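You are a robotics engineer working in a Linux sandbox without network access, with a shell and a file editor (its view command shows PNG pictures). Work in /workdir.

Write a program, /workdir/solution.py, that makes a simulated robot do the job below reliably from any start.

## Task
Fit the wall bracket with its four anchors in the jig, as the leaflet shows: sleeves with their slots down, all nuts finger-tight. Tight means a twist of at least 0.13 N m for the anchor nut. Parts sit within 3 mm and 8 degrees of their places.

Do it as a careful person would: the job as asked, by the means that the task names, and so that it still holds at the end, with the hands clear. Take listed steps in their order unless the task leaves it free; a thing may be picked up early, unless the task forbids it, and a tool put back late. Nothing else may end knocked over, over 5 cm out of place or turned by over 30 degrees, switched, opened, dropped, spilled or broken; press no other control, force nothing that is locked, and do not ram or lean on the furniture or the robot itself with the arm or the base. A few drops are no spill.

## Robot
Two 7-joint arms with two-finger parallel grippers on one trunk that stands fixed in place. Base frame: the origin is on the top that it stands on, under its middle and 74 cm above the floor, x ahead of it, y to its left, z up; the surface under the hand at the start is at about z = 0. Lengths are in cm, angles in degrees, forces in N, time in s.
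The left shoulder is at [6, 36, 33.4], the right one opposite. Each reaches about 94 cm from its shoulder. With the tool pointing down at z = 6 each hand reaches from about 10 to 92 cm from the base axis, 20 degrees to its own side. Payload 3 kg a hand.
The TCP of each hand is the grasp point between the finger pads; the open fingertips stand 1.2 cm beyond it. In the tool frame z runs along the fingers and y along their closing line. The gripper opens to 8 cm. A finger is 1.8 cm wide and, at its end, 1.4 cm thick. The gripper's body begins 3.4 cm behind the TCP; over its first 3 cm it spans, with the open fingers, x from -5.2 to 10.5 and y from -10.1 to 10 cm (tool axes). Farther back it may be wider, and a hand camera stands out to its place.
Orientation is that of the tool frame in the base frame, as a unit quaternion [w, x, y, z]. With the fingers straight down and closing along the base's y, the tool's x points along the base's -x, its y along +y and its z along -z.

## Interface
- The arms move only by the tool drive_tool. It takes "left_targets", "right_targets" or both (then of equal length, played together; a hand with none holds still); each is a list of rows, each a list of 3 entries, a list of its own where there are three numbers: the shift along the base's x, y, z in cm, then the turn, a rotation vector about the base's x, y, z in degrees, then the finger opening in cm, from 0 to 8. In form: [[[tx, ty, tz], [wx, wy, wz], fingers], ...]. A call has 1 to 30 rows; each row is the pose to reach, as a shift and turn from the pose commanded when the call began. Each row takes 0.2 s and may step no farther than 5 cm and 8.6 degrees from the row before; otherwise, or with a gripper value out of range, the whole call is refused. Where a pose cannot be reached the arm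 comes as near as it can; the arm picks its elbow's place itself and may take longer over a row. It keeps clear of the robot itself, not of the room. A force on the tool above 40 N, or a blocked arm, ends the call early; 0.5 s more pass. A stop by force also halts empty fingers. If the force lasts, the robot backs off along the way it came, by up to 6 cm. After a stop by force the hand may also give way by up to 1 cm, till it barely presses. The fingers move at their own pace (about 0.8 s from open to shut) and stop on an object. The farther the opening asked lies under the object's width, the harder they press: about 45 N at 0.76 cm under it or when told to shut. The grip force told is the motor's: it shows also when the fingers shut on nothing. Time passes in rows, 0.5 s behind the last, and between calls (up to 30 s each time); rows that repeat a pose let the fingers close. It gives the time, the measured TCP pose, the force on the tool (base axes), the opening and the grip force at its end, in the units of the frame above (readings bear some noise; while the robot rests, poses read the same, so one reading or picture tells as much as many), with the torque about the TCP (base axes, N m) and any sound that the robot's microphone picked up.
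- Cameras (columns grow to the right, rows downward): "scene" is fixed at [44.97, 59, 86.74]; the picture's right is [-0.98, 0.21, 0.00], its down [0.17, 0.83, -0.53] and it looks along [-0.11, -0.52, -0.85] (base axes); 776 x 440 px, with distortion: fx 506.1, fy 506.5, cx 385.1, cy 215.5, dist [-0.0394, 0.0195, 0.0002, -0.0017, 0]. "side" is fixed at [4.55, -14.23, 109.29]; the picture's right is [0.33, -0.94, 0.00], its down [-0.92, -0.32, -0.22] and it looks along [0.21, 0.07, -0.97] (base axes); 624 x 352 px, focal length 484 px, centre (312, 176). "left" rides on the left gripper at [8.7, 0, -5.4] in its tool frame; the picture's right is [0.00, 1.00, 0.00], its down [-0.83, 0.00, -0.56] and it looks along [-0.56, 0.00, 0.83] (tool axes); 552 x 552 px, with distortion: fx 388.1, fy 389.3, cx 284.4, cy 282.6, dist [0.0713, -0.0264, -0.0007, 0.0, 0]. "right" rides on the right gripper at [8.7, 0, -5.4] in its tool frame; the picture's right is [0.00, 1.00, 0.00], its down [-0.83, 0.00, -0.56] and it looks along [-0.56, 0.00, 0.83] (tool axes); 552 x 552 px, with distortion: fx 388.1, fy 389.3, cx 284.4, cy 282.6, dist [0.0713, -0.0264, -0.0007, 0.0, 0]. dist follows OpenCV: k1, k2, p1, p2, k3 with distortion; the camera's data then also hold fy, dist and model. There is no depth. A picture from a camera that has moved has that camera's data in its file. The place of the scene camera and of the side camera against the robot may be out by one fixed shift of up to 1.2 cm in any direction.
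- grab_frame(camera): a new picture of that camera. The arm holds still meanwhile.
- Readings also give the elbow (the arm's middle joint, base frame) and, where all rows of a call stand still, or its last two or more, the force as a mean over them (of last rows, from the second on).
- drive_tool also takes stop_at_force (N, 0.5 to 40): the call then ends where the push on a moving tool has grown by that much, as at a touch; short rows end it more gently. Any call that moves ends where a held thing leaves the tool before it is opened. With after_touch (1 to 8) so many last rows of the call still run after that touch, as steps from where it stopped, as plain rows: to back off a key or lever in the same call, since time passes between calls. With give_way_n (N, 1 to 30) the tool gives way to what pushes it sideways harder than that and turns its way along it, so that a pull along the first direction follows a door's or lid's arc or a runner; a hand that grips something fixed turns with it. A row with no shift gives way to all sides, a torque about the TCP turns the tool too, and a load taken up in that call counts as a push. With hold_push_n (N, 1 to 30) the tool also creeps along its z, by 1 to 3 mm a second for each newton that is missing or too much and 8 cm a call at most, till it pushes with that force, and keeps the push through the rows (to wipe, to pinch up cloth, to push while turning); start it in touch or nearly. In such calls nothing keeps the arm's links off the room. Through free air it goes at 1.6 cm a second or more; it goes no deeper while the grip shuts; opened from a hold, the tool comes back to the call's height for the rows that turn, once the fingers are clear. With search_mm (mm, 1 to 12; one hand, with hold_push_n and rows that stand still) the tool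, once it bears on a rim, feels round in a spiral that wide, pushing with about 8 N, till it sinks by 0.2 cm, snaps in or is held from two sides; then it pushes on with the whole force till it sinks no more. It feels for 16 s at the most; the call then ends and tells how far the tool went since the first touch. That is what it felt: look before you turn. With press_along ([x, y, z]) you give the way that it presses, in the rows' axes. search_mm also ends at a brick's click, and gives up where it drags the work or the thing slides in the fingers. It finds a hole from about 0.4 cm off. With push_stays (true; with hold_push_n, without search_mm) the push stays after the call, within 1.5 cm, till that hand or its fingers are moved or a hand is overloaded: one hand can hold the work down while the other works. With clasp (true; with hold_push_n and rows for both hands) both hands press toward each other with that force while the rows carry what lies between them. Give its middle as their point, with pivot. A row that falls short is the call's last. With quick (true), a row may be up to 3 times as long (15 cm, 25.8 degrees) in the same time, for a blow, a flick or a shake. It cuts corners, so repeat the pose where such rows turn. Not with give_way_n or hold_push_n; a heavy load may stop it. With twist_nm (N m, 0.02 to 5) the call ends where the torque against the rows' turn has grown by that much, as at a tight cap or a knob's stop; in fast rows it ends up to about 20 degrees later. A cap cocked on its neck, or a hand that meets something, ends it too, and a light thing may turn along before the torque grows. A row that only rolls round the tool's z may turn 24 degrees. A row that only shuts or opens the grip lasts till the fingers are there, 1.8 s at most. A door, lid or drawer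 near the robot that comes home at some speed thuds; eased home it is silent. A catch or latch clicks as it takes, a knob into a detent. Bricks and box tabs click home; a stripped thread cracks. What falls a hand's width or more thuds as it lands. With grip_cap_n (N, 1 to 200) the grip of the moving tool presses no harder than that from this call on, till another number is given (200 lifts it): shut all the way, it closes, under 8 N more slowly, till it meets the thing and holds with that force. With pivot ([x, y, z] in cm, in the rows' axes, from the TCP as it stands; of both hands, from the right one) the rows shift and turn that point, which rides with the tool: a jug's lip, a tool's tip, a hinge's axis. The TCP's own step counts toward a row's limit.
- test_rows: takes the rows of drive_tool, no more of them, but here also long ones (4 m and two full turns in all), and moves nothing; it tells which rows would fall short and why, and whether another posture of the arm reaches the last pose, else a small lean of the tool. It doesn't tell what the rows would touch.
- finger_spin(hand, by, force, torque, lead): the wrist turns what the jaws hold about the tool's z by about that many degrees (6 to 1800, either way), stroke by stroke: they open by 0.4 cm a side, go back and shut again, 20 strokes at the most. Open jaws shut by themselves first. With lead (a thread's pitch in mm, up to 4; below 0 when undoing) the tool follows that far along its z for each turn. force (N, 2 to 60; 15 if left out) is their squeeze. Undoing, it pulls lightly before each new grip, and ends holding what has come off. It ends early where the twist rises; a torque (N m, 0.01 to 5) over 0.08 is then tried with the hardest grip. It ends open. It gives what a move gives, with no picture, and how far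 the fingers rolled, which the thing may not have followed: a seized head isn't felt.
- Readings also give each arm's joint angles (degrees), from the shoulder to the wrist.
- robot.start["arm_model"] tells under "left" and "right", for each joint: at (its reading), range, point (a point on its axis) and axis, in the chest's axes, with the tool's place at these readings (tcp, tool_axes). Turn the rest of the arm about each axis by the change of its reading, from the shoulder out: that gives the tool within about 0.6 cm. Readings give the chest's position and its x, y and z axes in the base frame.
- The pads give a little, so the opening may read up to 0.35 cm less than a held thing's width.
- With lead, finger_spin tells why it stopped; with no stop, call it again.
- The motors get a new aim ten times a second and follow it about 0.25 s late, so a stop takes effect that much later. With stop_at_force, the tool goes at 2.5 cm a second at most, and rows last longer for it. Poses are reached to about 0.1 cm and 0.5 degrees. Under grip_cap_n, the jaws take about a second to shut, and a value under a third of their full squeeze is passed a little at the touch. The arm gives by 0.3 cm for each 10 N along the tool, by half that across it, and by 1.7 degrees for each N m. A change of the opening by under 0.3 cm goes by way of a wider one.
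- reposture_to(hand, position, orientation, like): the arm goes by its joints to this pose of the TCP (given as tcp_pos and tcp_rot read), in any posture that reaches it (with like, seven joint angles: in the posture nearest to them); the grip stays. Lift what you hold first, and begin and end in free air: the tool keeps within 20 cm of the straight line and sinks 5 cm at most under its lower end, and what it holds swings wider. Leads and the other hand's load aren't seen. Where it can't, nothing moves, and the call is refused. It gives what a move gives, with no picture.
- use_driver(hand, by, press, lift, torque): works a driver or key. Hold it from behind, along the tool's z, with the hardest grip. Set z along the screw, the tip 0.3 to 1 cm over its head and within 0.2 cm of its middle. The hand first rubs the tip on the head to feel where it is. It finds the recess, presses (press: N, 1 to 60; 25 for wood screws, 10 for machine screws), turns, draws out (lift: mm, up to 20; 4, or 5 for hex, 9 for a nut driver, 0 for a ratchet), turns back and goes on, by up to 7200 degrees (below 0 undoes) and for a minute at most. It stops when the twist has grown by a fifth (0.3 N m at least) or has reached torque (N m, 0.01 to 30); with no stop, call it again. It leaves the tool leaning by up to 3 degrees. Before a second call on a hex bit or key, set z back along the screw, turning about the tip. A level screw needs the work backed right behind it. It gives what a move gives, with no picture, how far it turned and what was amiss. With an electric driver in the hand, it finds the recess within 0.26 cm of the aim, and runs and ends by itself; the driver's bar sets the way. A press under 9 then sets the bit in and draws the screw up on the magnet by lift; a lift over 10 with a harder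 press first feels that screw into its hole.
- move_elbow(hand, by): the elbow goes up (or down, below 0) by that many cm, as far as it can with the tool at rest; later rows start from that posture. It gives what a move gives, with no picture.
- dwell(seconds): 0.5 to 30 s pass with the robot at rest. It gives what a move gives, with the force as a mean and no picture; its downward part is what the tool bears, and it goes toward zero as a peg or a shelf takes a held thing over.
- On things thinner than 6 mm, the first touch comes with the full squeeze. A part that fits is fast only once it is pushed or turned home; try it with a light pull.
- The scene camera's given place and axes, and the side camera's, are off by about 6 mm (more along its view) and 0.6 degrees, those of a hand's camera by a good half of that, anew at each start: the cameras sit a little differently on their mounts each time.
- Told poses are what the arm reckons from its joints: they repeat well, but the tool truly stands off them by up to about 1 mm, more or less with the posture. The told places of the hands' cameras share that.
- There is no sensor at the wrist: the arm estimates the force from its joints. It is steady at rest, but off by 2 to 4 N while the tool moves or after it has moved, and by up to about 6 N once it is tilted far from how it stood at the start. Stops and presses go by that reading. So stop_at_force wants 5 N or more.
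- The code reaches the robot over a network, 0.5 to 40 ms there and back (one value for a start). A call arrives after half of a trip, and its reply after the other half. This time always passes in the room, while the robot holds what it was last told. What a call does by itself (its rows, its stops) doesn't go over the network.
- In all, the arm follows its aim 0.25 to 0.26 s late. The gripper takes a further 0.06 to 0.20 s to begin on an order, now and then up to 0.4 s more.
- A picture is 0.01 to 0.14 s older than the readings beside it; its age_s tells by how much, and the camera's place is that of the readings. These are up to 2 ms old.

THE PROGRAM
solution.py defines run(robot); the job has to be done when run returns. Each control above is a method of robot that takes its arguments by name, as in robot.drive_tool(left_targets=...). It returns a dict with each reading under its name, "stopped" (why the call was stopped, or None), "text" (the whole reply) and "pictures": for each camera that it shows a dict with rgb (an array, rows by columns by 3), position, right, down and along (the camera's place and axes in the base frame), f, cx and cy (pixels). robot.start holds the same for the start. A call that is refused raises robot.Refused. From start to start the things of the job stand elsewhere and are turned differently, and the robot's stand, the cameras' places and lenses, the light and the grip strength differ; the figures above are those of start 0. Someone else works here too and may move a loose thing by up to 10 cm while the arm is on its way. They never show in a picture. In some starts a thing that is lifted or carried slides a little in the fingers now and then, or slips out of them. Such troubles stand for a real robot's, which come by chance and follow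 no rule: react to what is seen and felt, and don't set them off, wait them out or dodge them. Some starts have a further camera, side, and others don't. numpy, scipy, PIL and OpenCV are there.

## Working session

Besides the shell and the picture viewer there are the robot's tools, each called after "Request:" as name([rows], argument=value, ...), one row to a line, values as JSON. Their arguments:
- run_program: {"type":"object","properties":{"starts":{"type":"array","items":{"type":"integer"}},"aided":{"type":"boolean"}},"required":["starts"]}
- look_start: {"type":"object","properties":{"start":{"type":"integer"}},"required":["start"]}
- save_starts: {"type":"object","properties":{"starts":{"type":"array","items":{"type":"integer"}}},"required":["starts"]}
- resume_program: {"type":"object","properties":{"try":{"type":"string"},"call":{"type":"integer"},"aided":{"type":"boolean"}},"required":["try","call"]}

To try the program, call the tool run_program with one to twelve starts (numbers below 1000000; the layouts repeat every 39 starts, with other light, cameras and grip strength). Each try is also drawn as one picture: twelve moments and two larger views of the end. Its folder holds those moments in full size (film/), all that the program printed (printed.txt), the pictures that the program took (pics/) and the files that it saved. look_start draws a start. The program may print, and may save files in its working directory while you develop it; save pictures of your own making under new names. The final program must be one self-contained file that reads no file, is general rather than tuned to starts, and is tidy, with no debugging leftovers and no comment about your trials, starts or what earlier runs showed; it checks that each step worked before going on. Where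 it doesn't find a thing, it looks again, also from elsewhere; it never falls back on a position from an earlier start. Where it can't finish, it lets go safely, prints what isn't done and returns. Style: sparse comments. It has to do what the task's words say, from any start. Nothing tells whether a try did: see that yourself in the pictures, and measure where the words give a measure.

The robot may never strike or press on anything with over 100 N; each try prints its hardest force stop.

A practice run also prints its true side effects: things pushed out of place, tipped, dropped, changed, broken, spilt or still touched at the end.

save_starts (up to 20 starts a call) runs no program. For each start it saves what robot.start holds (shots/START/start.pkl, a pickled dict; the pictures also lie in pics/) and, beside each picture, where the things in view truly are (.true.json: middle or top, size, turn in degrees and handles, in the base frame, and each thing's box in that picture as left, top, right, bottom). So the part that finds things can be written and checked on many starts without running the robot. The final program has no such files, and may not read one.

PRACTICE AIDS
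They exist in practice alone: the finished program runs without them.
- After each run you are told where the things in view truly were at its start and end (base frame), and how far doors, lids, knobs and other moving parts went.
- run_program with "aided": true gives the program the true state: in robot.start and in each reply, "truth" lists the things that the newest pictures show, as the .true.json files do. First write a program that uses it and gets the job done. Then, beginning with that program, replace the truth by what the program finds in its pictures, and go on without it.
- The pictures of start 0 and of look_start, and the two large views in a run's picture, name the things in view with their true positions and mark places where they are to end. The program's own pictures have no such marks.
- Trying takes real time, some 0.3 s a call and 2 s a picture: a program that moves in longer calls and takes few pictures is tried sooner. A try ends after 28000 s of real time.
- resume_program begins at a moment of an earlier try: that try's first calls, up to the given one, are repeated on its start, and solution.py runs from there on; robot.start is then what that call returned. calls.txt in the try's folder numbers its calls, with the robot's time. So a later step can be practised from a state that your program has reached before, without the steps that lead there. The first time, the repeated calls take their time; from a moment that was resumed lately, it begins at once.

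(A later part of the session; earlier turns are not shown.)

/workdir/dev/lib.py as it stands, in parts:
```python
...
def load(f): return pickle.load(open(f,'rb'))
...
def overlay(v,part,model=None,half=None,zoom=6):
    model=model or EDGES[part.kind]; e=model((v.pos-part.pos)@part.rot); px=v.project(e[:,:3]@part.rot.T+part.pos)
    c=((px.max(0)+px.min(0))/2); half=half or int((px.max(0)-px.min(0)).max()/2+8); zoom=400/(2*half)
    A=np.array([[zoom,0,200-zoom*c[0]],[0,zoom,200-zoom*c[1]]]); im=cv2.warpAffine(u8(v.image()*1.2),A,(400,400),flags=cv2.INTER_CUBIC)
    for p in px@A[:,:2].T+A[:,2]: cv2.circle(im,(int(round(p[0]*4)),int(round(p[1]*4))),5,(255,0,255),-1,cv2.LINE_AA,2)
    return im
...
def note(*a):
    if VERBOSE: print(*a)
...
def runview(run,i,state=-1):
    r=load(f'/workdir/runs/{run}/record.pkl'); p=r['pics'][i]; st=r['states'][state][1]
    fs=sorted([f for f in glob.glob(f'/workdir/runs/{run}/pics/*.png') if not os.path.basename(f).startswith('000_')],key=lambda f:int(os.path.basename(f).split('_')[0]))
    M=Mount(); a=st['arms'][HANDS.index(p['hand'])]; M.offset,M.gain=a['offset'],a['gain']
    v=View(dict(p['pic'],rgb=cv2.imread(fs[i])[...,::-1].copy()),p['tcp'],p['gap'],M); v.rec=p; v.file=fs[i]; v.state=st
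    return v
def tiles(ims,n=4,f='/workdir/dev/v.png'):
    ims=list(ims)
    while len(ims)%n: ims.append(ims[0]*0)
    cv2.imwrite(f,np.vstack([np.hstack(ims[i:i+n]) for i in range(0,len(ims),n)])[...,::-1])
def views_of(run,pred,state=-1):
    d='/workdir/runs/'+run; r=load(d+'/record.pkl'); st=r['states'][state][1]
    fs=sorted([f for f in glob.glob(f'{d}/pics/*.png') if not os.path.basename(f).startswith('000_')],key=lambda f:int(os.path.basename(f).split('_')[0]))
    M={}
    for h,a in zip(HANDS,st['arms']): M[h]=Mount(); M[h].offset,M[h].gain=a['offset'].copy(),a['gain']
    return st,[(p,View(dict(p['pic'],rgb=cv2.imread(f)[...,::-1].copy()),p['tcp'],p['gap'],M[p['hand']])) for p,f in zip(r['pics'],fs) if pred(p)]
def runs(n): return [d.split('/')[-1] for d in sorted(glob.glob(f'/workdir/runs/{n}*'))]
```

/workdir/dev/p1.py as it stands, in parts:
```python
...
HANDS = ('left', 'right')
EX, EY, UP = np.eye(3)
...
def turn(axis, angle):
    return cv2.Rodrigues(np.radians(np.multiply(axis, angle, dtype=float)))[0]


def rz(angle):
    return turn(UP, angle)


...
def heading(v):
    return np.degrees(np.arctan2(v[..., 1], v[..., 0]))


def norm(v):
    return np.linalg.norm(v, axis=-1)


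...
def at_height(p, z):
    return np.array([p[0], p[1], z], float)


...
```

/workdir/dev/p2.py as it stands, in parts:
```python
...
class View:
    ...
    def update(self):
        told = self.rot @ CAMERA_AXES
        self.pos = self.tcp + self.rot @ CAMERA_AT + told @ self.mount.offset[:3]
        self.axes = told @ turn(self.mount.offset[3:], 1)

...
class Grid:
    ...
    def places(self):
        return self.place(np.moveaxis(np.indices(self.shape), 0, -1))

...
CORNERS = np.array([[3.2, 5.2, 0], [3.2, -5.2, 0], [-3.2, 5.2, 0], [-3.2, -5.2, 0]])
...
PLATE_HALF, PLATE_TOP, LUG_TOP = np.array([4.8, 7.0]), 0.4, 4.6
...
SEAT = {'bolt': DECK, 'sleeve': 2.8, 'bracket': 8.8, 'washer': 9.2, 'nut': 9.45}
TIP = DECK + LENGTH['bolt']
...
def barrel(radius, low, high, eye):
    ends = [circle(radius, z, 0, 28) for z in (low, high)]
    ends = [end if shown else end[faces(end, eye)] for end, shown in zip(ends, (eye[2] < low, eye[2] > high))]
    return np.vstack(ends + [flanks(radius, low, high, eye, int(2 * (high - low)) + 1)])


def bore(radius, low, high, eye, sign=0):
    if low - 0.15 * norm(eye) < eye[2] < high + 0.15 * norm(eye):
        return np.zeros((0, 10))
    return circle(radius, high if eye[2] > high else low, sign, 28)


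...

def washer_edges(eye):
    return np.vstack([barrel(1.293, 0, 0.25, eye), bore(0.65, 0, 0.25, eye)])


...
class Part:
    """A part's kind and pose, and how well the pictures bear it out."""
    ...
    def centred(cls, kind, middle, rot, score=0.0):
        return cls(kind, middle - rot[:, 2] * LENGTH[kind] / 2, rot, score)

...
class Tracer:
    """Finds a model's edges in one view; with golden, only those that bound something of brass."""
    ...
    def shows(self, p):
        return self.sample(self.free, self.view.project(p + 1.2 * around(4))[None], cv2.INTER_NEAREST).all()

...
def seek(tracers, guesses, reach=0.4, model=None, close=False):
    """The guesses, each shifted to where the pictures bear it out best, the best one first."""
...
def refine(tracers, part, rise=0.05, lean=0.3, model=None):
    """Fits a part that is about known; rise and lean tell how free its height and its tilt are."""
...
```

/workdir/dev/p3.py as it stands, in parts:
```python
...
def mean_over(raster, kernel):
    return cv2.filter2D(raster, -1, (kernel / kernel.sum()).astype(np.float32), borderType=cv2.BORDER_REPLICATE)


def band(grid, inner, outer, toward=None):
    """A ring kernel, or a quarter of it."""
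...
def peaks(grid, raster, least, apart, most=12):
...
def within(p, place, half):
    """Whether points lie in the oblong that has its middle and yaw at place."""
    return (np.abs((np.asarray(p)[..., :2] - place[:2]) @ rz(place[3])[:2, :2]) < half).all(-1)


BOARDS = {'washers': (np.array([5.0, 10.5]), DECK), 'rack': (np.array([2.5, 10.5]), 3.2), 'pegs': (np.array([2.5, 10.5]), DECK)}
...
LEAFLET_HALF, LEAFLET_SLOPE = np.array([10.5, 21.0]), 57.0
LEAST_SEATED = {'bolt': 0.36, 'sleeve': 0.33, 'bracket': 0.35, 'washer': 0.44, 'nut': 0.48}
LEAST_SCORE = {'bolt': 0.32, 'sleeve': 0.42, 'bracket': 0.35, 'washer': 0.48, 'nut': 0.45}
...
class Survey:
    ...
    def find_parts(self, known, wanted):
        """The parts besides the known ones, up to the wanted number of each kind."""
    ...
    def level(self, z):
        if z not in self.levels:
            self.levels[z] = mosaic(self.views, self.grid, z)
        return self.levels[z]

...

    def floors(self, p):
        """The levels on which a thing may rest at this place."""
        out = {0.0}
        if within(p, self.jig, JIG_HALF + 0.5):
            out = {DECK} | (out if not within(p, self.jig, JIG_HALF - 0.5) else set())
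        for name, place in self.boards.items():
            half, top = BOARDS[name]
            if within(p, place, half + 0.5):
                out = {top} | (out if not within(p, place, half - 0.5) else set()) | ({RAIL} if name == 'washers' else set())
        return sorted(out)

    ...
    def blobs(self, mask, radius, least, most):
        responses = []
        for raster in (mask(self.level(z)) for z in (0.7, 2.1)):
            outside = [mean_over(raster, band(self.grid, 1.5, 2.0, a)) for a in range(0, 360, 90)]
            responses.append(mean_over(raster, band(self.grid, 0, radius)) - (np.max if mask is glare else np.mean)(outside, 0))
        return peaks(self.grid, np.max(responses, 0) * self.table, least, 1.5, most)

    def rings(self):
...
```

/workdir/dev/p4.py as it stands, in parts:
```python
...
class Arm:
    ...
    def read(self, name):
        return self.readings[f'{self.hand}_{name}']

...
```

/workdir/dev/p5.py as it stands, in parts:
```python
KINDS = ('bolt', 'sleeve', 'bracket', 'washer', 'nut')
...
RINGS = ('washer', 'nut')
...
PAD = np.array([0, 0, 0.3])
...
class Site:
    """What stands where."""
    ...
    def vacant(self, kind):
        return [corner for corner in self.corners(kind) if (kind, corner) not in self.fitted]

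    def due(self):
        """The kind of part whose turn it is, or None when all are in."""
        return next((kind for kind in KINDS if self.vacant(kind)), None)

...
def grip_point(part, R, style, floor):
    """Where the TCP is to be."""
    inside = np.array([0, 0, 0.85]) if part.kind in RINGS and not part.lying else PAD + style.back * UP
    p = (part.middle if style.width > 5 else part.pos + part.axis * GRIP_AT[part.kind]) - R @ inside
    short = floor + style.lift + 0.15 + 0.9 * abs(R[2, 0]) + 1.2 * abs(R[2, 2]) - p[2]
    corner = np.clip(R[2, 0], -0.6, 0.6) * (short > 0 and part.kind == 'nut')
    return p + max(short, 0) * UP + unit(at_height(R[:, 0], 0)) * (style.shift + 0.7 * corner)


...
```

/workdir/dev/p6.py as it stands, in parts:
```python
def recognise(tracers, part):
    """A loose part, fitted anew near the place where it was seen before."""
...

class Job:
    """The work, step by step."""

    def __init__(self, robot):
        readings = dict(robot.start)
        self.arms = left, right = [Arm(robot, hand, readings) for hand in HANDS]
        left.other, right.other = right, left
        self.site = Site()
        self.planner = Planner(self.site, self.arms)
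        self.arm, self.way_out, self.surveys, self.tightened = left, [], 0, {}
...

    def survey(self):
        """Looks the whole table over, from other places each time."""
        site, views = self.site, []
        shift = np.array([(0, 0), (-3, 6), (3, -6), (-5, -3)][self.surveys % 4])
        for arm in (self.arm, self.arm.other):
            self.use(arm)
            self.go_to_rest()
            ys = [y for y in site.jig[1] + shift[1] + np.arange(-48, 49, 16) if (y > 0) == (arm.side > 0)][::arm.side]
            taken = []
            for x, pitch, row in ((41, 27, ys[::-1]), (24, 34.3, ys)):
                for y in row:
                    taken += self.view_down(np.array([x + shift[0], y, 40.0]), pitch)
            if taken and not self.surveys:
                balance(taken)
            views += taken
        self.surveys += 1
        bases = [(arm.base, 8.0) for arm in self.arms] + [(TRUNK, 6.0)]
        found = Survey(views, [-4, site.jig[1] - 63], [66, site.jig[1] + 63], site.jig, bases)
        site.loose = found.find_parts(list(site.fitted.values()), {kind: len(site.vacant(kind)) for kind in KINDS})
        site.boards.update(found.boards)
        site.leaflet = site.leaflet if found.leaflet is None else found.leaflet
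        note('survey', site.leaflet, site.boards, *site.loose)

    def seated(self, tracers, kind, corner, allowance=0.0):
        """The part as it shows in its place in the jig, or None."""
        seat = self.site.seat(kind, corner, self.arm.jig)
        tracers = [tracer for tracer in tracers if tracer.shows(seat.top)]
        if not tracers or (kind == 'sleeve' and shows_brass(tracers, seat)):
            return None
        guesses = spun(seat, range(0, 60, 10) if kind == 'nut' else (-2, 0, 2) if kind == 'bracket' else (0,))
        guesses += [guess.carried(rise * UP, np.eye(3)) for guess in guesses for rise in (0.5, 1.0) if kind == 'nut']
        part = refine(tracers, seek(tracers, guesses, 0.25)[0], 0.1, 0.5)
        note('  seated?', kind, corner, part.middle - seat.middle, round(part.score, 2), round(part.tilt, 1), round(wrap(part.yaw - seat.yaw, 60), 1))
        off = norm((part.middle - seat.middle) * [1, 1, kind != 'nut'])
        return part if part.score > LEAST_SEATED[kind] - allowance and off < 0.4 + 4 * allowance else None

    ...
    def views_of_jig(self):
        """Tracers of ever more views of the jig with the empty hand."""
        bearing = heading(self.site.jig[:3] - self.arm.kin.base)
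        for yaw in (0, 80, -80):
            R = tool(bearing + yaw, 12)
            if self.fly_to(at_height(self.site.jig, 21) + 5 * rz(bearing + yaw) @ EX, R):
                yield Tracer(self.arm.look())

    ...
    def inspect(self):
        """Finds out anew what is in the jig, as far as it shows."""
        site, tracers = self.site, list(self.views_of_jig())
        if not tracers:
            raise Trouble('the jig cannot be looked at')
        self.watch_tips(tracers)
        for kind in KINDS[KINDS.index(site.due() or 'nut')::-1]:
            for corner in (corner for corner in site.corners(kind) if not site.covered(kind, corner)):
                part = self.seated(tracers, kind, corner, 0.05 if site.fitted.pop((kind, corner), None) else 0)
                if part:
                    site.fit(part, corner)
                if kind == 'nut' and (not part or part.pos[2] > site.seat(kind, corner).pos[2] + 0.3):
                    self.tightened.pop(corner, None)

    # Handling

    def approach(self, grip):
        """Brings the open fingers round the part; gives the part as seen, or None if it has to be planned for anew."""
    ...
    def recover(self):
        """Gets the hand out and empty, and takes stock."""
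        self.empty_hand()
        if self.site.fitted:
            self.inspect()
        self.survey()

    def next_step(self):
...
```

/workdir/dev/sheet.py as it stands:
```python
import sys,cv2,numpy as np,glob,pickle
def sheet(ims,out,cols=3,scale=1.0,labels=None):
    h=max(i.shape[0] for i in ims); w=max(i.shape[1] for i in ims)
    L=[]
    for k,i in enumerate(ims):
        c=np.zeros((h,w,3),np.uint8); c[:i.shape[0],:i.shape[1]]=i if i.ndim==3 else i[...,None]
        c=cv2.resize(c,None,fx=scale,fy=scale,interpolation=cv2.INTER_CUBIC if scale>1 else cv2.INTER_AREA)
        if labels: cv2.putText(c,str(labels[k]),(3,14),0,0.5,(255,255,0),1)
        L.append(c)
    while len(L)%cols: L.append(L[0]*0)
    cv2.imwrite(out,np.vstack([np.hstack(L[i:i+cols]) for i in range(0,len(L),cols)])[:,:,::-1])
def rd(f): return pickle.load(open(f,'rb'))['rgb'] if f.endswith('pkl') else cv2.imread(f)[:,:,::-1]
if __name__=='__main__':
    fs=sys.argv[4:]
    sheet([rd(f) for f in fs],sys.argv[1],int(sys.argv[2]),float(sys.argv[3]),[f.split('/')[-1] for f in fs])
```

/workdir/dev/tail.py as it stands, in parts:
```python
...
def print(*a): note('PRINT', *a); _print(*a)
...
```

```bash
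cd /workdir/dev && python3 - <<'E'
def sub(f,a,b,n=1):
    s=open(f).read(); assert s.count(a)>=1,(f,a); assert n==0 or s.count(a)==n,(f,a,s.count(a)); open(f,'w').write(s.replace(a,b))
sub('p6.py','''class Job:
''','''def perched(tracers, seat):
    """The washer that fits best as one hanging aslant on the end of this seat's bolt."""
    poses = itertools.product(map(rz, range(0, 360, 30)), (22, 45))
    guesses = [Part.centred('washer', seat.pos + R @ [0.35, 0, 1.05], R @ turn(EY, tilt)) for R, tilt in poses]
    return refine(tracers, seek(tracers, guesses, 0.4)[0], 0.2, 8)


class Job:
''')
sub('p6.py','''        off = norm((part.middle - seat.middle) * [1, 1, kind != 'nut'])
''','''        if kind == 'washer' and perched(tracers, seat).score > part.score:
            return None
        off = norm((part.middle - seat.middle) * [1, 1, kind != 'nut'])
''')
sub('p6.py','''        """Finds out anew what is in the jig, as far as it shows."""
        site, tracers = self.site, list(self.views_of_jig())
''','''        """Finds out anew what is in the jig, as far as it shows; gives the washers that hang on a bolt's end."""
        site, tracers = self.site, list(self.views_of_jig())
''')
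sub('p6.py','''                    self.tightened.pop(corner, None)
''','''                    self.tightened.pop(corner, None)
        hanging = [perched(tracers, site.seat('washer', corner, self.arm.jig)) for corner in site.vacant('washer') if site.due() == 'washer']
        note('  hanging?', *hanging)
        return [part for part in hanging if part.score > 0.55]
''')
sub('p6.py','''    def survey(self):
        """Looks the whole table over, from other places each time."""''','''    def survey(self, known=()):
        """Looks the whole table over for the parts besides the known ones, from other places each time."""''')
sub('p6.py','''        site.loose = found.find_parts(list(site.fitted.values()), {kind: len(site.vacant(kind)) for kind in KINDS})
''','''        wanted = {kind: len(site.vacant(kind)) - sum(part.kind == kind for part in known) for kind in KINDS}
        site.loose = [*known, *found.find_parts([*site.fitted.values(), *known], wanted)]
''')
sub('p6.py','''        if self.site.fitted:
            self.inspect()
        self.survey()
''','''        self.survey(self.inspect() if self.site.fitted else ())
''')
# rings on the plate
sub('p3.py','''        for name, place in self.boards.items():
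            half, top = BOARDS[name]
            if within(p, place, half + 0.5):''','''        if self.on_plate(p):
            out.add(SEAT['washer'])
        for name, place in self.boards.items():
            half, top = BOARDS[name]
            if within(p, place, half + 0.5):''')
sub('p3.py','''    def floors(self, p):''','''    def on_plate(self, p):
        """Whether places lie on the fitted bracket, off its bolts."""
        bolts = self.jig[:2] + (CORNERS @ rz(self.jig[3]).T)[:, :2]
        fitted = any(part.kind == 'bracket' and part.pos[2] > 5 for part in self.parts)
        return fitted & within(p, self.jig, PLATE_HALF) & (norm(p[..., None, :2] - bolts).min(-1) > 1.3)

    def floors(self, p):''')
sub('p3.py','''        for raster in (mask(self.level(z)) for z in (0.7, 2.1)):
            outside = [mean_over(raster, band(self.grid, 1.5, 2.0, a)) for a in range(0, 360, 90)]
            responses.append(mean_over(raster, band(self.grid, 0, radius)) - (np.max if mask is glare else np.mean)(outside, 0))
        return peaks(self.grid, np.max(responses, 0) * self.table, least, 1.5, most)
''','''        for z, area in ((0.7, self.table), (2.1, self.table), (9.8, self.on_plate(self.grid.places()))):
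            raster = mask(self.level(z))
            outside = [mean_over(raster, band(self.grid, 1.5, 2.0, a)) for a in range(0, 360, 90)]
            responses.append(area * (mean_over(raster, band(self.grid, 0, radius)) - (np.max if mask is glare else np.mean)(outside, 0)))
        return peaks(self.grid, np.max(responses, 0), least, 1.5, most)
''')
E
cat > t.py <<'E'
from lib import *
import lib
for run in ('018_start223','018_start224','018_start226'):
    r=load(f'/workdir/runs/{run}/record.pkl')
    st,V=views_of(run,lambda p:'inspect' in p['by'])
    for m in {id(v.mount):v.mount for p,v in V}.values(): m.offset[1]+=.06
    for p,v in V: v.update()
    G=[]
    for p,v in V:
        if G and p['call']-G[-1][-1][0]['call']<8: G[-1].append((p,v))
        else: G.append([(p,v)])
    for g in G:
        p=g[-1][0]; s=[s for t,s in r['states'] if s['calls']<p['call']][-1]
        if ('bracket',0) not in s['fitted']: continue
        site=Site(); site.jig=s['jig']; site.lean=s['lean']; T=[Tracer(v) for p,v in g]; out=[]
        for c in range(4):
            if ('nut',c) in s['fitted']: continue
            seat=site.seat('washer',c,s['arms'][HANDS.index(p['hand'])]['jig'])
            a=refine(T,seek(T,[seat],.25)[0],.1,.5); b=perched(T,seat)
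            tr=[(x['centre'][2],x['tilt']) for x in p['truth'] if 'washer' in x['name'] and norm(np.array(x['centre'][:2])-seat.pos[:2])<2]
            out.append('%.2f/%.2f t%.0f %s'%(a.score,b.score,b.tilt,tr))
        if out: print(run[9:],p['call'],len(g),*out,sep=' | ')
E
python3 t.py; cat t_sv.py | head -40
```

```text
223 | 700 | 3 | 0.63/0.56 t24 [(9.3, 0)] | 0.58/0.54 t26 [(9.3, 0)] | 0.64/0.61 t23 [(9.3, 0)] | 0.37/0.44 t46 [(10.2, 48)]
223 | 739 | 3 | 0.63/0.53 t19 [(9.3, 0)] | 0.57/0.57 t17 [(9.3, 0)] | 0.69/0.57 t22 [(9.3, 0)] | 0.27/0.51 t51 [(10.2, 48)]
223 | 778 | 3 | 0.62/0.58 t24 [(9.3, 0)] | 0.55/0.54 t22 [(9.3, 0)] | 0.65/0.63 t20 [(9.3, 0)] | 0.36/0.43 t49 [(10.2, 48)]
223 | 871 | 3 | 0.59/0.54 t22 [(9.3, 0)] | 0.57/0.56 t18 [(9.3, 0)] | 0.66/0.59 t23 [(9.3, 0)] | 0.24/0.52 t50 [(10.2, 47)]
223 | 910 | 3 | 0.58/0.56 t21 [(9.3, 0)] | 0.56/0.54 t24 [(9.3, 0)] | 0.64/0.61 t18 [(9.3, 0)] | 0.34/0.45 t46 [(10.2, 47)]
223 | 949 | 3 | 0.59/0.57 t21 [(9.3, 0)] | 0.61/0.57 t21 [(9.3, 0)] | 0.69/0.57 t25 [(9.3, 0)] | 0.26/0.52 t47 [(10.2, 47)]
223 | 988 | 3 | 0.59/0.59 t22 [(9.3, 0)] | 0.58/0.56 t23 [(9.3, 0)] | 0.63/0.61 t20 [(9.3, 0)] | 0.30/0.44 t51 [(10.2, 47)]
223 | 1027 | 3 | 0.58/0.58 t23 [(9.3, 0)] | 0.57/0.54 t22 [(9.3, 0)] | 0.66/0.60 t26 [(9.3, 0)] | 0.26/0.54 t50 [(10.2, 47)]
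223 | 1066 | 3 | 0.58/0.55 t24 [(9.3, 0)] | 0.54/0.51 t22 [(9.3, 0)] | 0.62/0.61 t17 [(9.3, 0)] | 0.21/0.47 t51 [(10.2, 47)]
223 | 1105 | 3 | 0.61/0.56 t24 [(9.3, 0)] | 0.63/0.59 t18 [(9.3, 0)] | 0.69/0.58 t24 [(9.3, 0)] | 0.25/0.53 t48 [(10.2, 47)]
224 | 723 | 3 | 0.59/0.60 t23 [(9.3, 0)] | 0.62/0.53 t22 [(9.3, 0)] | 0.71/0.64 t21 [(9.3, 0)] | 0.25/0.31 t27 []
226 | 517 | 3 | 0.56/0.58 t24 [(9.3, 0)] | 0.26/0.34 t22 [] | 0.25/0.34 t26 [] | 0.27/0.35 t29 []
226 | 618 | 3 | 0.58/0.57 t23 [(9.3, 0)] | 0.56/0.54 t20 [(9.3, 0)] | 0.70/0.66 t21 [(9.3, 0)] | 0.26/0.35 t29 []
226 | 671 | 3 | 0.60/0.57 t22 [(9.3, 0)] | 0.63/0.59 t14 [(9.3, 0)] | 0.73/0.57 t25 [(9.3, 0)] | 0.28/0.33 t32 []
from lib import *
D=load('sites.pkl')
for run in sys.argv[1:]:
    r=load(f'../runs/{run}/record.pkl'); st=r['states'][0][1]
    st,V=views_of(run,lambda p:"survey" in p["by"] and p["call"]<=st["calls"],0); V=[v for p,v in V]
    for M in {id(v.mount):v.mount for v in V}.values(): M.offset[1]+=.06*(run<"019")
    for v in V: v.update()
    jig=st['jig']; t=time.time(); S=Survey(V,[-4,jig[1]-63],[66,jig[1]+63],jig,BASES); P=S.find_parts([],dict(bolt=4,sleeve=4,bracket=1,washer=4,nut=4))
    print(run,len(P),{k:round(min([p.score for p in P if p.kind==k]+[1]),2) for k in KINDS},[p for p in P if p.tilt>3 or p.kind=="nut" and min(abs(p.pos[2]-np.array([0,1.2])))>.12],round(time.time()-t))
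    if len(P)==17: D.setdefault(int(run.split('start')[1])%39,dict(jig=jig,leaflet=S.leaflet,boards=S.boards,loose=[(p.kind,p.pos,p.rot,p.score) for p in P]))
pickle.dump(D,open('sites.pkl','wb'))
```

```bash
cd /workdir/dev && cat > t.py <<'E'
from lib import *
run='018_start223'
r=load(f'/workdir/runs/{run}/record.pkl')
st,V=views_of(run,lambda p:'inspect' in p['by'] and 770<p['call']<=778)
for m in {id(v.mount):v.mount for p,v in V}.values(): m.offset[1]+=.06
for p,v in V: v.update()
p=V[-1][0]; s=[s for t,s in r['states'] if s['calls']<p['call']][-1]
site=Site(); site.jig=s['jig']; site.lean=s['lean']; T=[Tracer(v) for p,v in V]; ims=[]
for c in (1,3):
    seat=site.seat('washer',c,s['arms'][HANDS.index(p['hand'])]['jig'])
    a=refine(T,seek(T,[seat],.25)[0],.1,.5); b=perched(T,seat); print(a,b,seat,[x for x in p['truth'] if 'washer' in x['name'] and norm(np.array(x['centre'][:2])-seat.pos[:2])<2])
    for x in ((a,b) if c==1 else (b,)): ims+=[overlay(v,x,half=45) for p,v in V]
tiles(ims,3)
E
python3 t.py
```

```text
<washer [35.24 12.75  9.46] y-0 t0 s0.55> <washer [35.16 12.9  10.3 ] y180 t22 s0.54> <washer [35.14 12.9   9.32] y-0 t0 s0.00> [{'name': 'anchor washer', 'centre': [35.2, 12.7, 9.3], 'size': [2.6, 2.6, 0.2], 'yaw': -114.0, 'tilt': 0, 'foot_top_z': [9.2, 9.5]}]
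<washer [29.09 13.08  9.54] y-0 t0 s0.36> <washer [29.19 13.28 10.19] y30 t49 s0.43> <washer [28.85 12.8   9.32] y-0 t0 s0.00> [{'name': 'anchor washer', 'centre': [29.1, 13.4, 10.2], 'size': [2.6, 2.6, 0.2], 'yaw': -73.0, 'tilt': 48, 'foot_top_z': [8.8, 11.7]}]
```

View /workdir/dev/v.png

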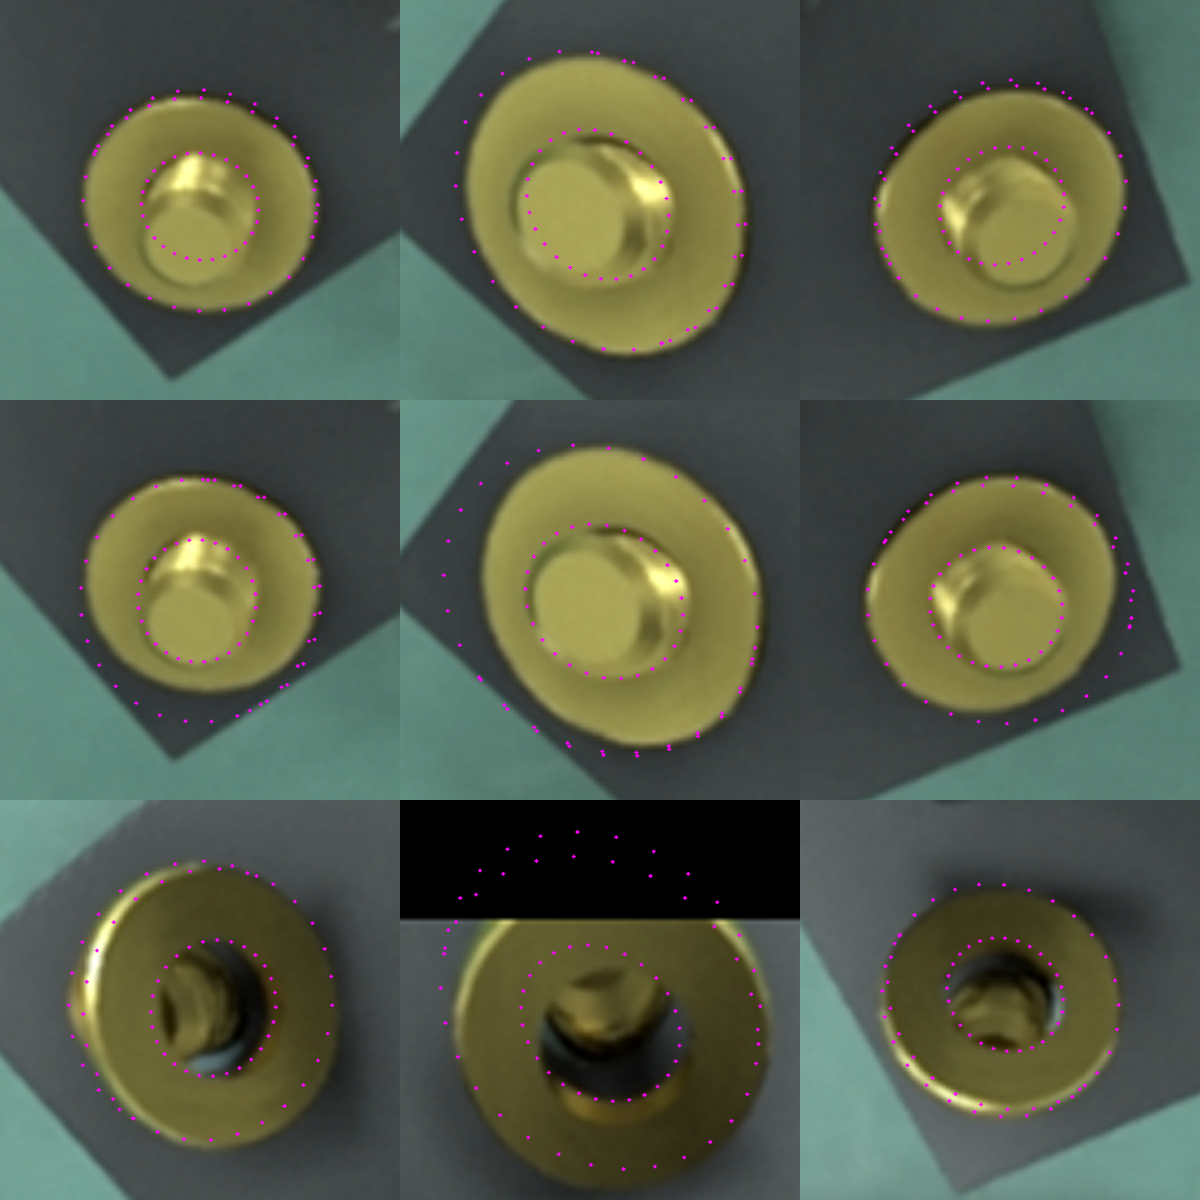

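```bash
cd /workdir/dev && python3 - <<'E'
def sub(f,a,b,n=1):
    s=open(f).read(); assert s.count(a)>=1,(f,a); assert n==0 or s.count(a)==n,(f,a,s.count(a)); open(f,'w').write(s.replace(a,b))
sub('p2.py','''def washer_edges(eye):
    return np.vstack([barrel(1.293, 0, 0.25, eye), bore(0.65, 0, 0.25, eye)])
''','''def washer_outline(eye):
    return barrel(1.293, 0, 0.25, eye)


def washer_edges(eye):
    return np.vstack([washer_outline(eye), bore(0.65, 0, 0.25, eye)])
''')
sub('p6.py','''    return refine(tracers, seek(tracers, guesses, 0.4)[0], 0.2, 8)
''','''    for most in (4, 1):
        guesses = [refine(tracers, guess, 0.2, 8, washer_outline) for guess in seek(tracers, guesses, 0.48, washer_outline)[:most]]
    return guesses[0]
''')
sub('p6.py','''        part = refine(tracers, seek(tracers, guesses, 0.25)[0], 0.1, 0.5)
''','''        model = washer_outline if kind == 'washer' else None
        part = refine(tracers, seek(tracers, guesses, 0.25, model)[0], 0.1, 0.5, model)
''')
E
cat > t.py <<'E'
from lib import *
import lib
W=washer_outline
for run in ('018_start223','018_start224','018_start226'):
    r=load(f'/workdir/runs/{run}/record.pkl')
    st,V=views_of(run,lambda p:'inspect' in p['by'])
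    for m in {id(v.mount):v.mount for p,v in V}.values(): m.offset[1]+=.06
    for p,v in V: v.update()
    G=[]
    for p,v in V:
        if G and p['call']-G[-1][-1][0]['call']<8: G[-1].append((p,v))
        else: G.append([(p,v)])
    for g in G[:9]:
        p=g[-1][0]; s=[s for t,s in r['states'] if s['calls']<p['call']][-1]
        if ('bracket',0) not in s['fitted']: continue
        site=Site(); site.jig=s['jig']; site.lean=s['lean']; T=[Tracer(v) for p,v in g]; out=[]
        for c in range(4):
            if ('nut',c) in s['fitted']: continue
            seat=site.seat('washer',c,s['arms'][HANDS.index(p['hand'])]['jig'])
            a=refine(T,seek(T,[seat],.25,W)[0],.1,.5,W); b=perched(T,seat)
            tr=[(x['centre'][2],x['tilt']) for x in p['truth'] if 'washer' in x['name'] and norm(np.array(x['centre'][:2])-seat.pos[:2])<2]
            out.append('%.2f/%.2f t%.0f z%.1f %s'%(a.score,b.score,b.tilt,b.middle[2],tr)+(str(b.middle) if b.tilt>40 else ''))
        if out: print(run[9:],p['call'],len(g),*out,sep=' | ')
R=[]
for run in runs('018'):
    r=load(f'/workdir/runs/{run}/record.pkl')
    for n,(tag,st) in enumerate(r['states']):
        if tag[0]!='washer': continue
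        nxt=r['states'][n+1][1]['calls']
        _,V=views_of(run,lambda p:st['calls']<p['call']<=nxt and 'confirm' in p['by'],n)
        V[0][1].mount.offset[1]+=.06
        for p,v in V: v.update()
        site=Site(); site.jig=st['jig']; site.lean=st['lean']; seat=site.seat('washer',tag[1],st['arms'][st['arm']]['jig'])
        T=[Tracer(v) for p,v in V[:1]]; t=time.time()
        a=refine(T,seek(T,[seat],.25,W)[0],.1,.5,W); b=perched(T,seat)
        R.append('%.2f/%.2f z%.1f t%.0f o%.2f'%(a.score,b.score,b.middle[2],b.tilt,norm(a.middle-seat.middle)))
print(*R,sep=' | ')
E
python3 t.py
```

```text
223 | 700 | 3 | 0.76/0.69 t47 z9.7 [(9.3, 0)][35.15 22.98  9.66] | 0.74/0.59 t18 z10.1 [(9.3, 0)] | 0.72/0.75 t39 z9.6 [(9.3, 0)] | 0.41/0.58 t46 z10.3 [(10.2, 48)][29.28 13.38 10.3 ]
223 | 739 | 3 | 0.76/0.72 t40 z9.6 [(9.3, 0)][34.99 23.12  9.61] | 0.74/0.79 t7 z9.7 [(9.3, 0)] | 0.78/0.82 t6 z9.7 [(9.3, 0)] | 0.29/0.61 t51 z10.4 [(10.2, 48)][29.17 13.55 10.44]
223 | 778 | 3 | 0.73/0.71 t41 z9.6 [(9.3, 0)][35.13 22.95  9.62] | 0.70/0.62 t16 z10.1 [(9.3, 0)] | 0.73/0.75 t40 z9.6 [(9.3, 0)] | 0.42/0.56 t48 z10.5 [(10.2, 48)][29.29 13.42 10.47]
223 | 871 | 3 | 0.74/0.61 t17 z10.1 [(9.3, 0)] | 0.74/0.78 t8 z9.6 [(9.3, 0)] | 0.76/0.80 t7 z9.7 [(9.3, 0)] | 0.23/0.54 t46 z10.6 [(10.2, 47)][29.42 13.71 10.6 ]
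223 | 910 | 3 | 0.71/0.70 t33 z9.5 [(9.3, 0)] | 0.71/0.62 t17 z10.0 [(9.3, 0)] | 0.74/0.69 t17 z10.0 [(9.3, 0)] | 0.27/0.55 t48 z10.3 [(10.2, 47)][29.41 13.52 10.33]
223 | 949 | 3 | 0.78/0.69 t12 z9.8 [(9.3, 0)] | 0.77/0.80 t7 z9.6 [(9.3, 0)] | 0.79/0.82 t7 z9.6 [(9.3, 0)] | 0.25/0.56 t45 z10.5 [(10.2, 47)][29.38 13.72 10.52]
224 | 723 | 3 | 0.79/0.75 t41 z9.5 [(9.3, 0)][35.04 23.15  9.52] | 0.78/0.75 t44 z9.4 [(9.3, 0)][35.14 13.    9.42] | 0.81/0.63 t18 z9.9 [(9.3, 0)] | 0.09/0.38 t53 z10.2 [][28.35 12.55 10.2 ]
226 | 517 | 3 | 0.79/0.62 t32 z9.9 [(9.3, 0)] | 0.07/0.28 t22 z10.0 [] | 0.18/0.32 t21 z9.9 [] | 0.13/0.33 t49 z10.1 [][28.36  2.46 10.14]
226 | 618 | 3 | 0.78/0.69 t15 z9.9 [(9.3, 0)] | 0.76/0.65 t48 z10.0 [(9.3, 0)][35.1   2.95  9.98] | 0.82/0.84 t6 z9.6 [(9.3, 0)] | 0.15/0.31 t48 z10.1 [][29.54  2.65 10.12]
226 | 671 | 3 | 0.80/0.63 t24 z9.8 [(9.3, 0)] | 0.80/0.81 t4 z9.4 [(9.3, 0)] | 0.84/0.83 t11 z9.6 [(9.3, 0)] | 0.13/0.28 t40 z10.3 []
0.79/0.53 z10.2 t29 o0.20 | 0.87/0.51 z10.1 t30 o0.29 | 0.47/0.82 z10.0 t29 o0.41 | 0.76/0.54 z10.3 t30 o0.19 | 0.80/0.57 z10.6 t13 o0.23 | 0.78/0.50 z10.4 t29 o0.15 | 0.85/0.61 z10.4 t14 o0.20 | 0.75/0.62 z10.4 t15 o0.21 | 0.64/0.51 z10.4 t25 o0.08 | 0.69/0.48 z10.3 t28 o0.06 | 0.82/0.61 z10.1 t25 o0.15 | 0.85/0.61 z10.2 t7 o0.15 | 0.80/0.52 z10.3 t29 o0.21 | 0.78/0.57 z10.1 t39 o0.22 | 0.84/0.57 z10.2 t29 o0.21 | 0.74/0.56 z10.3 t30 o0.09 | 0.84/0.65 z10.2 t42 o0.19 | 0.74/0.52 z10.3 t30 o0.03 | 0.82/0.59 z10.3 t20 o0.14 | 0.77/0.65 z9.9 t16 o0.15 | 0.81/0.59 z10.3 t40 o0.17 | 0.85/0.65 z10.3 t13 o0.26 | 0.79/0.50 z10.2 t31 o0.21 | 0.67/0.50 z10.3 t29 o0.14 | 0.86/0.62 z10.1 t9 o0.27 | 0.81/0.72 z9.8 t14 o0.18 | 0.79/0.69 z9.8 t41 o0.09 | 0.78/0.64 z10.4 t16 o0.17 | 0.72/0.60 z10.3 t16 o0.13 | 0.72/0.52 z10.4 t17 o0.09 |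 0.71/0.52 z10.2 t39 o0.04 | 0.79/0.54 z10.4 t28 o0.06 | 0.85/0.58 z10.2 t38 o0.22 | 0.87/0.59 z10.2 t29 o0.21 | 0.75/0.54 z10.1 t23 o0.16 | 0.77/0.56 z10.1 t28 o0.23 | 0.78/0.54 z10.1 t41 o0.19 | 0.76/0.51 z10.2 t29 o0.19 | 0.85/0.65 z10.3 t30 o0.24 | 0.80/0.53 z10.3 t34 o0.15 | 0.80/0.59 z10.2 t14 o0.13 | 0.85/0.63 z10.1 t17 o0.25 | 0.77/0.53 z10.2 t19 o0.18
```

```bash
cd /workdir/dev && cat > t.py <<'E'
from lib import *
run='018_start223'
r=load(f'/workdir/runs/{run}/record.pkl')
st,V=views_of(run,lambda p:'inspect' in p['by'] and 860<p['call']<=871)
for m in {id(v.mount):v.mount for p,v in V}.values(): m.offset[1]+=.06
for p,v in V: v.update()
p=V[-1][0]; s=[s for t,s in r['states'] if s['calls']<p['call']][-1]
site=Site(); site.jig=s['jig']; site.lean=s['lean']; T=[Tracer(v) for p,v in V]; ims=[]
seat=site.seat('washer',3,s['arms'][HANDS.index(p['hand'])]['jig'])
b=perched(T,seat); print(b); ims+=[overlay(v,b,half=60) for p,v in V]
G=[Part.centred('washer',np.array([29.1,13.4,10.2]),rz(a)@turn(EY,47)) for a in range(0,360,10)]
g=seek(T,G,.2,washer_outline)[0]; print(g,heading(g.axis)); g=refine(T,g,.2,8,washer_outline); print(g,heading(g.axis),heading(b.axis)); ims+=[overlay(v,g,half=60) for p,v in V]
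tiles(ims,3)
E
python3 t.py
```

```text
<washer [29.42 13.71 10.6 ] y60 t46 s0.54>
<washer [29.26 13.56 10.2 ] y50 t47 s0.49> 50.0
<washer [29.31 13.63 10.42] y48 t51 s0.60> 48.35088228487008 60.03326803392352
```

View /workdir/dev/v.png

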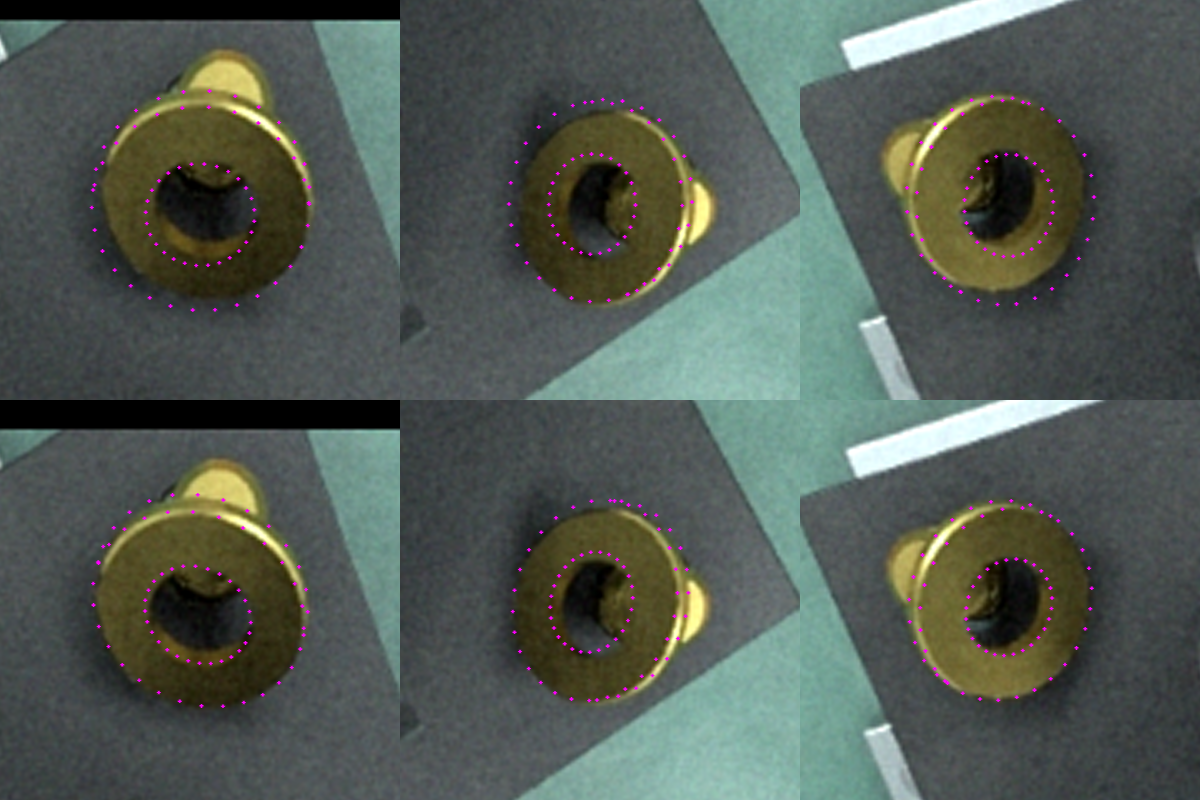

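```bash
cd /workdir/dev && python3 - <<'E'
def sub(f,a,b,n=1):
    s=open(f).read(); assert s.count(a)>=1,(f,a); assert n==0 or s.count(a)==n,(f,a,s.count(a)); open(f,'w').write(s.replace(a,b))
s=open('p6.py').read(); i=s.index('def perched'); j=s.index('class Job:')
s=s[:i]+'''def perched(tracers, seat):
    """The washer that fits best as one hanging aslant on the end of this seat's bolt."""
    tracers = [Tracer(tracer.view, golden=True) for tracer in tracers]
    poses = itertools.product(map(rz, range(0, 360, 20)), (22, 45))
    guesses = [Part.centred('washer', seat.pos + R @ [0.4, 0, 1.0], R @ turn(EY, tilt)) for R, tilt in poses]
    for most in (4, 1):
        guesses = [refine(tracers, guess, 0.1, 8, washer_outline) for guess in seek(tracers, guesses, 0.48, washer_outline)[:most]]
    return guesses[0]


'''+s[j:]
open('p6.py','w').write(s)
sub('p6.py','''        if kind == 'washer' and perched(tracers, seat).score > part.score:
            return None
''','')
sub('p3.py',"'bracket': 0.35, 'washer': 0.44, 'nut': 0.48}","'bracket': 0.35, 'washer': 0.57, 'nut': 0.48}")
sub('p5.py',"if part.kind in RINGS and not part.lying else PAD","if part.kind in RINGS and part.tilt <= 20 else PAD")
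E
cat > t.py <<'E'
from lib import *
import lib
W=washer_outline
for run in ('018_start218','018_start223','018_start224','018_start226'):
    r=load(f'/workdir/runs/{run}/record.pkl')
    st,V=views_of(run,lambda p:'inspect' in p['by'] or '218' in run and 'confirm' in p['by'])
    for m in {id(v.mount):v.mount for p,v in V}.values(): m.offset[1]+=.06
    for p,v in V: v.update()
    G=[]
    for p,v in V:
        if G and p['call']-G[-1][-1][0]['call']<8: G[-1].append((p,v))
        else: G.append([(p,v)])
    for g in G:
        p=g[-1][0]; s=[s for t,s in r['states'] if s['calls']<p['call']][-1]
        if ('bracket',0) not in s['fitted'] or len(g)<3: continue
        site=Site(); site.jig=s['jig']; site.lean=s['lean']; T=[Tracer(v) for p,v in g]; out=[]
        for c in range(4):
            if ('nut',c) in s['fitted']: continue
            seat=site.seat('washer',c,s['arms'][HANDS.index(p['hand'])]['jig'])
            tr=[(x['centre'],x['tilt']) for x in p['truth'] if 'washer' in x['name'] and norm(np.array(x['centre'][:2])-seat.pos[:2])<2]
            if tr and tr[0][1] in (0,180): continue
            b=perched(T,seat)
            out.append('%s %s %s'%(b,tr,recognise(T[-2:],b) if tr else ''))
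        if out: print(run[9:],p['call'],len(g),*out,sep=' | ')
E
python3 t.py
```

```text
218 | 420 | 3 | <washer [29.   13.15 10.14] y-20 t39 s0.73> [([29.0, 13.2, 10.3], 46)] <washer [29.03 13.14 10.16] y-14 t43 s0.76> | <washer [28.23  2.75 10.11] y100 t53 s0.26> [] 
223 | 700 | 3 | <washer [29.26 13.39 10.44] y60 t44 s0.75> [([29.1, 13.4, 10.2], 48)] <washer [29.26 13.43 10.45] y65 t45 s0.41>
223 | 739 | 3 | <washer [29.12 13.51 10.54] y60 t45 s0.67> [([29.1, 13.4, 10.2], 48)] <washer [29.13 13.54 10.52] y58 t47 s0.51>
223 | 778 | 3 | <washer [29.16 13.22 10.17] y119 t10 s0.69> [([29.1, 13.4, 10.2], 48)] <washer [29.12 13.24 10.13] y126 t9 s0.43>
223 | 871 | 3 | <washer [29.25 13.6  10.52] y60 t43 s0.61> [([29.3, 13.5, 10.2], 47)] <washer [29.27 13.64 10.44] y55 t45 s0.46>
223 | 910 | 3 | <washer [29.28 13.35 10.13] y100 t21 s0.68> [([29.3, 13.5, 10.2], 47)] <washer [29.23 13.33 10.13] y100 t21 s0.40>
223 | 949 | 3 | <washer [29.24 13.6  10.48] y60 t43 s0.63> [([29.3, 13.5, 10.2], 47)] <washer [29.29 13.65 10.4 ] y51 t46 s0.48>
223 | 988 | 3 | <washer [29.29 13.36 10.17] y100 t20 s0.68> [([29.3, 13.5, 10.2], 47)] <washer [29.25 13.34 10.19] y104 t20 s0.42>
223 | 1027 | 3 | <washer [29.27 13.61 10.55] y60 t44 s0.61> [([29.3, 13.5, 10.2], 47)] <washer [29.32 13.66 10.49] y51 t46 s0.50>
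223 | 1066 | 3 | <washer [29.3  13.31 10.07] y100 t17 s0.62> [([29.3, 13.5, 10.2], 47)] <washer [29.28 13.28 10.08] y100 t17 s0.36>
223 | 1105 | 3 | <washer [29.25 13.61 10.41] y60 t43 s0.63> [([29.3, 13.5, 10.2], 47)] <washer [29.29 13.63 10.33] y52 t47 s0.53>
224 | 723 | 3 | <washer [28.77 12.4  10.13] y156 t51 s0.28> [] 
226 | 517 | 3 | <washer [35.1   3.55 10.24] y20 t39 s0.24> []  | <washer [29.43 12.91 10.23] y60 t37 s0.23> []  | <washer [28.35  2.63 10.12] y111 t60 s0.28> [] 
226 | 618 | 3 | <washer [28.32  3.15 10.28] y-160 t24 s0.22> [] 
226 | 671 | 3 | <washer [28.93  3.48 10.18] y160 t42 s0.20> [] 
```

```bash
cd /workdir/dev && python3 - <<'E'
s=open('p6.py').read(); i=s.index('def perched'); j=s.index('class Job:')
s=s[:i]+'''def perched(tracers, seat):
    """The washer that fits best as one that leans from the plate on the end of this seat's bolt, or lies on that end."""
    tracers = tracers + [Tracer(tracer.view, golden=True) for tracer in tracers]
    guesses = [Part.centred('washer', seat.pos + R @ [0.4, 0, 1.03], R @ turn(EY, 47)) for R in map(rz, range(0, 360, 12))]
    guesses.append(Part('washer', at_height(seat.pos, TIP)))
    return max((refine(tracers, guess, 0.05, 4) for guess in seek(tracers, guesses, 0.48)[:4]), key=lambda part: part.score)


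'''+s[j:]
open('p6.py','w').write(s)
E
python3 t.py
```

```text
218 | 420 | 3 | <washer [29.04 13.13 10.22] y-8 t45 s0.59> [([29.0, 13.2, 10.3], 46)] <washer [29.04 13.11 10.26] y-9 t45 s0.78> | <washer [28.93  2.64 10.19] y119 t52 s0.29> [] 
223 | 700 | 3 | <washer [29.19 13.29 10.21] y51 t51 s0.45> [([29.1, 13.4, 10.2], 48)] <washer [29.2  13.29 10.19] y46 t52 s0.46>
223 | 739 | 3 | <washer [29.12 13.48 10.34] y51 t46 s0.45> [([29.1, 13.4, 10.2], 48)] <washer [29.16 13.5  10.38] y48 t49 s0.48>
223 | 778 | 3 | <washer [29.2  13.28 10.23] y48 t49 s0.42> [([29.1, 13.4, 10.2], 48)] <washer [29.19 13.29 10.23] y43 t50 s0.41>
223 | 871 | 3 | <washer [29.28 13.64 10.35] y58 t49 s0.45> [([29.3, 13.5, 10.2], 47)] <washer [29.29 13.63 10.41] y50 t50 s0.48>
223 | 910 | 3 | <washer [29.33 13.42 10.24] y58 t44 s0.44> [([29.3, 13.5, 10.2], 47)] <washer [29.29 13.38 10.13] y46 t45 s0.44>
223 | 949 | 3 | <washer [29.27 13.65 10.36] y57 t50 s0.47> [([29.3, 13.5, 10.2], 47)] <washer [29.28 13.64 10.41] y51 t51 s0.52>
223 | 988 | 3 | <washer [29.39 13.48 10.27] y55 t45 s0.44> [([29.3, 13.5, 10.2], 47)] <washer [29.38 13.54 10.22] y49 t46 s0.45>
223 | 1027 | 3 | <washer [29.29 13.64 10.36] y58 t49 s0.45> [([29.3, 13.5, 10.2], 47)] <washer [29.31 13.64 10.43] y51 t50 s0.51>
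223 | 1066 | 3 | <washer [29.32 13.45 10.16] y58 t48 s0.43> [([29.3, 13.5, 10.2], 47)] <washer [29.32 13.43 10.12] y59 t49 s0.41>
223 | 1105 | 3 | <washer [29.27 13.65 10.33] y58 t49 s0.48> [([29.3, 13.5, 10.2], 47)] <washer [29.27 13.64 10.35] y53 t50 s0.55>
224 | 723 | 3 | <washer [28.85 13.06 10.22] y60 t46 s0.24> [] 
226 | 517 | 3 | <washer [35.25  2.71 10.19] y124 t54 s0.29> []  | <washer [28.72 13.27 10.2 ] y-65 t57 s0.28> []  | <washer [28.8   2.76 10.2 ] y51 t41 s0.25> [] 
226 | 618 | 3 | <washer [28.76  2.64 10.28] y59 t54 s0.27> [] 
226 | 671 | 3 | <washer [28.82  2.76 10.22] y69 t45 s0.24> [] 
```

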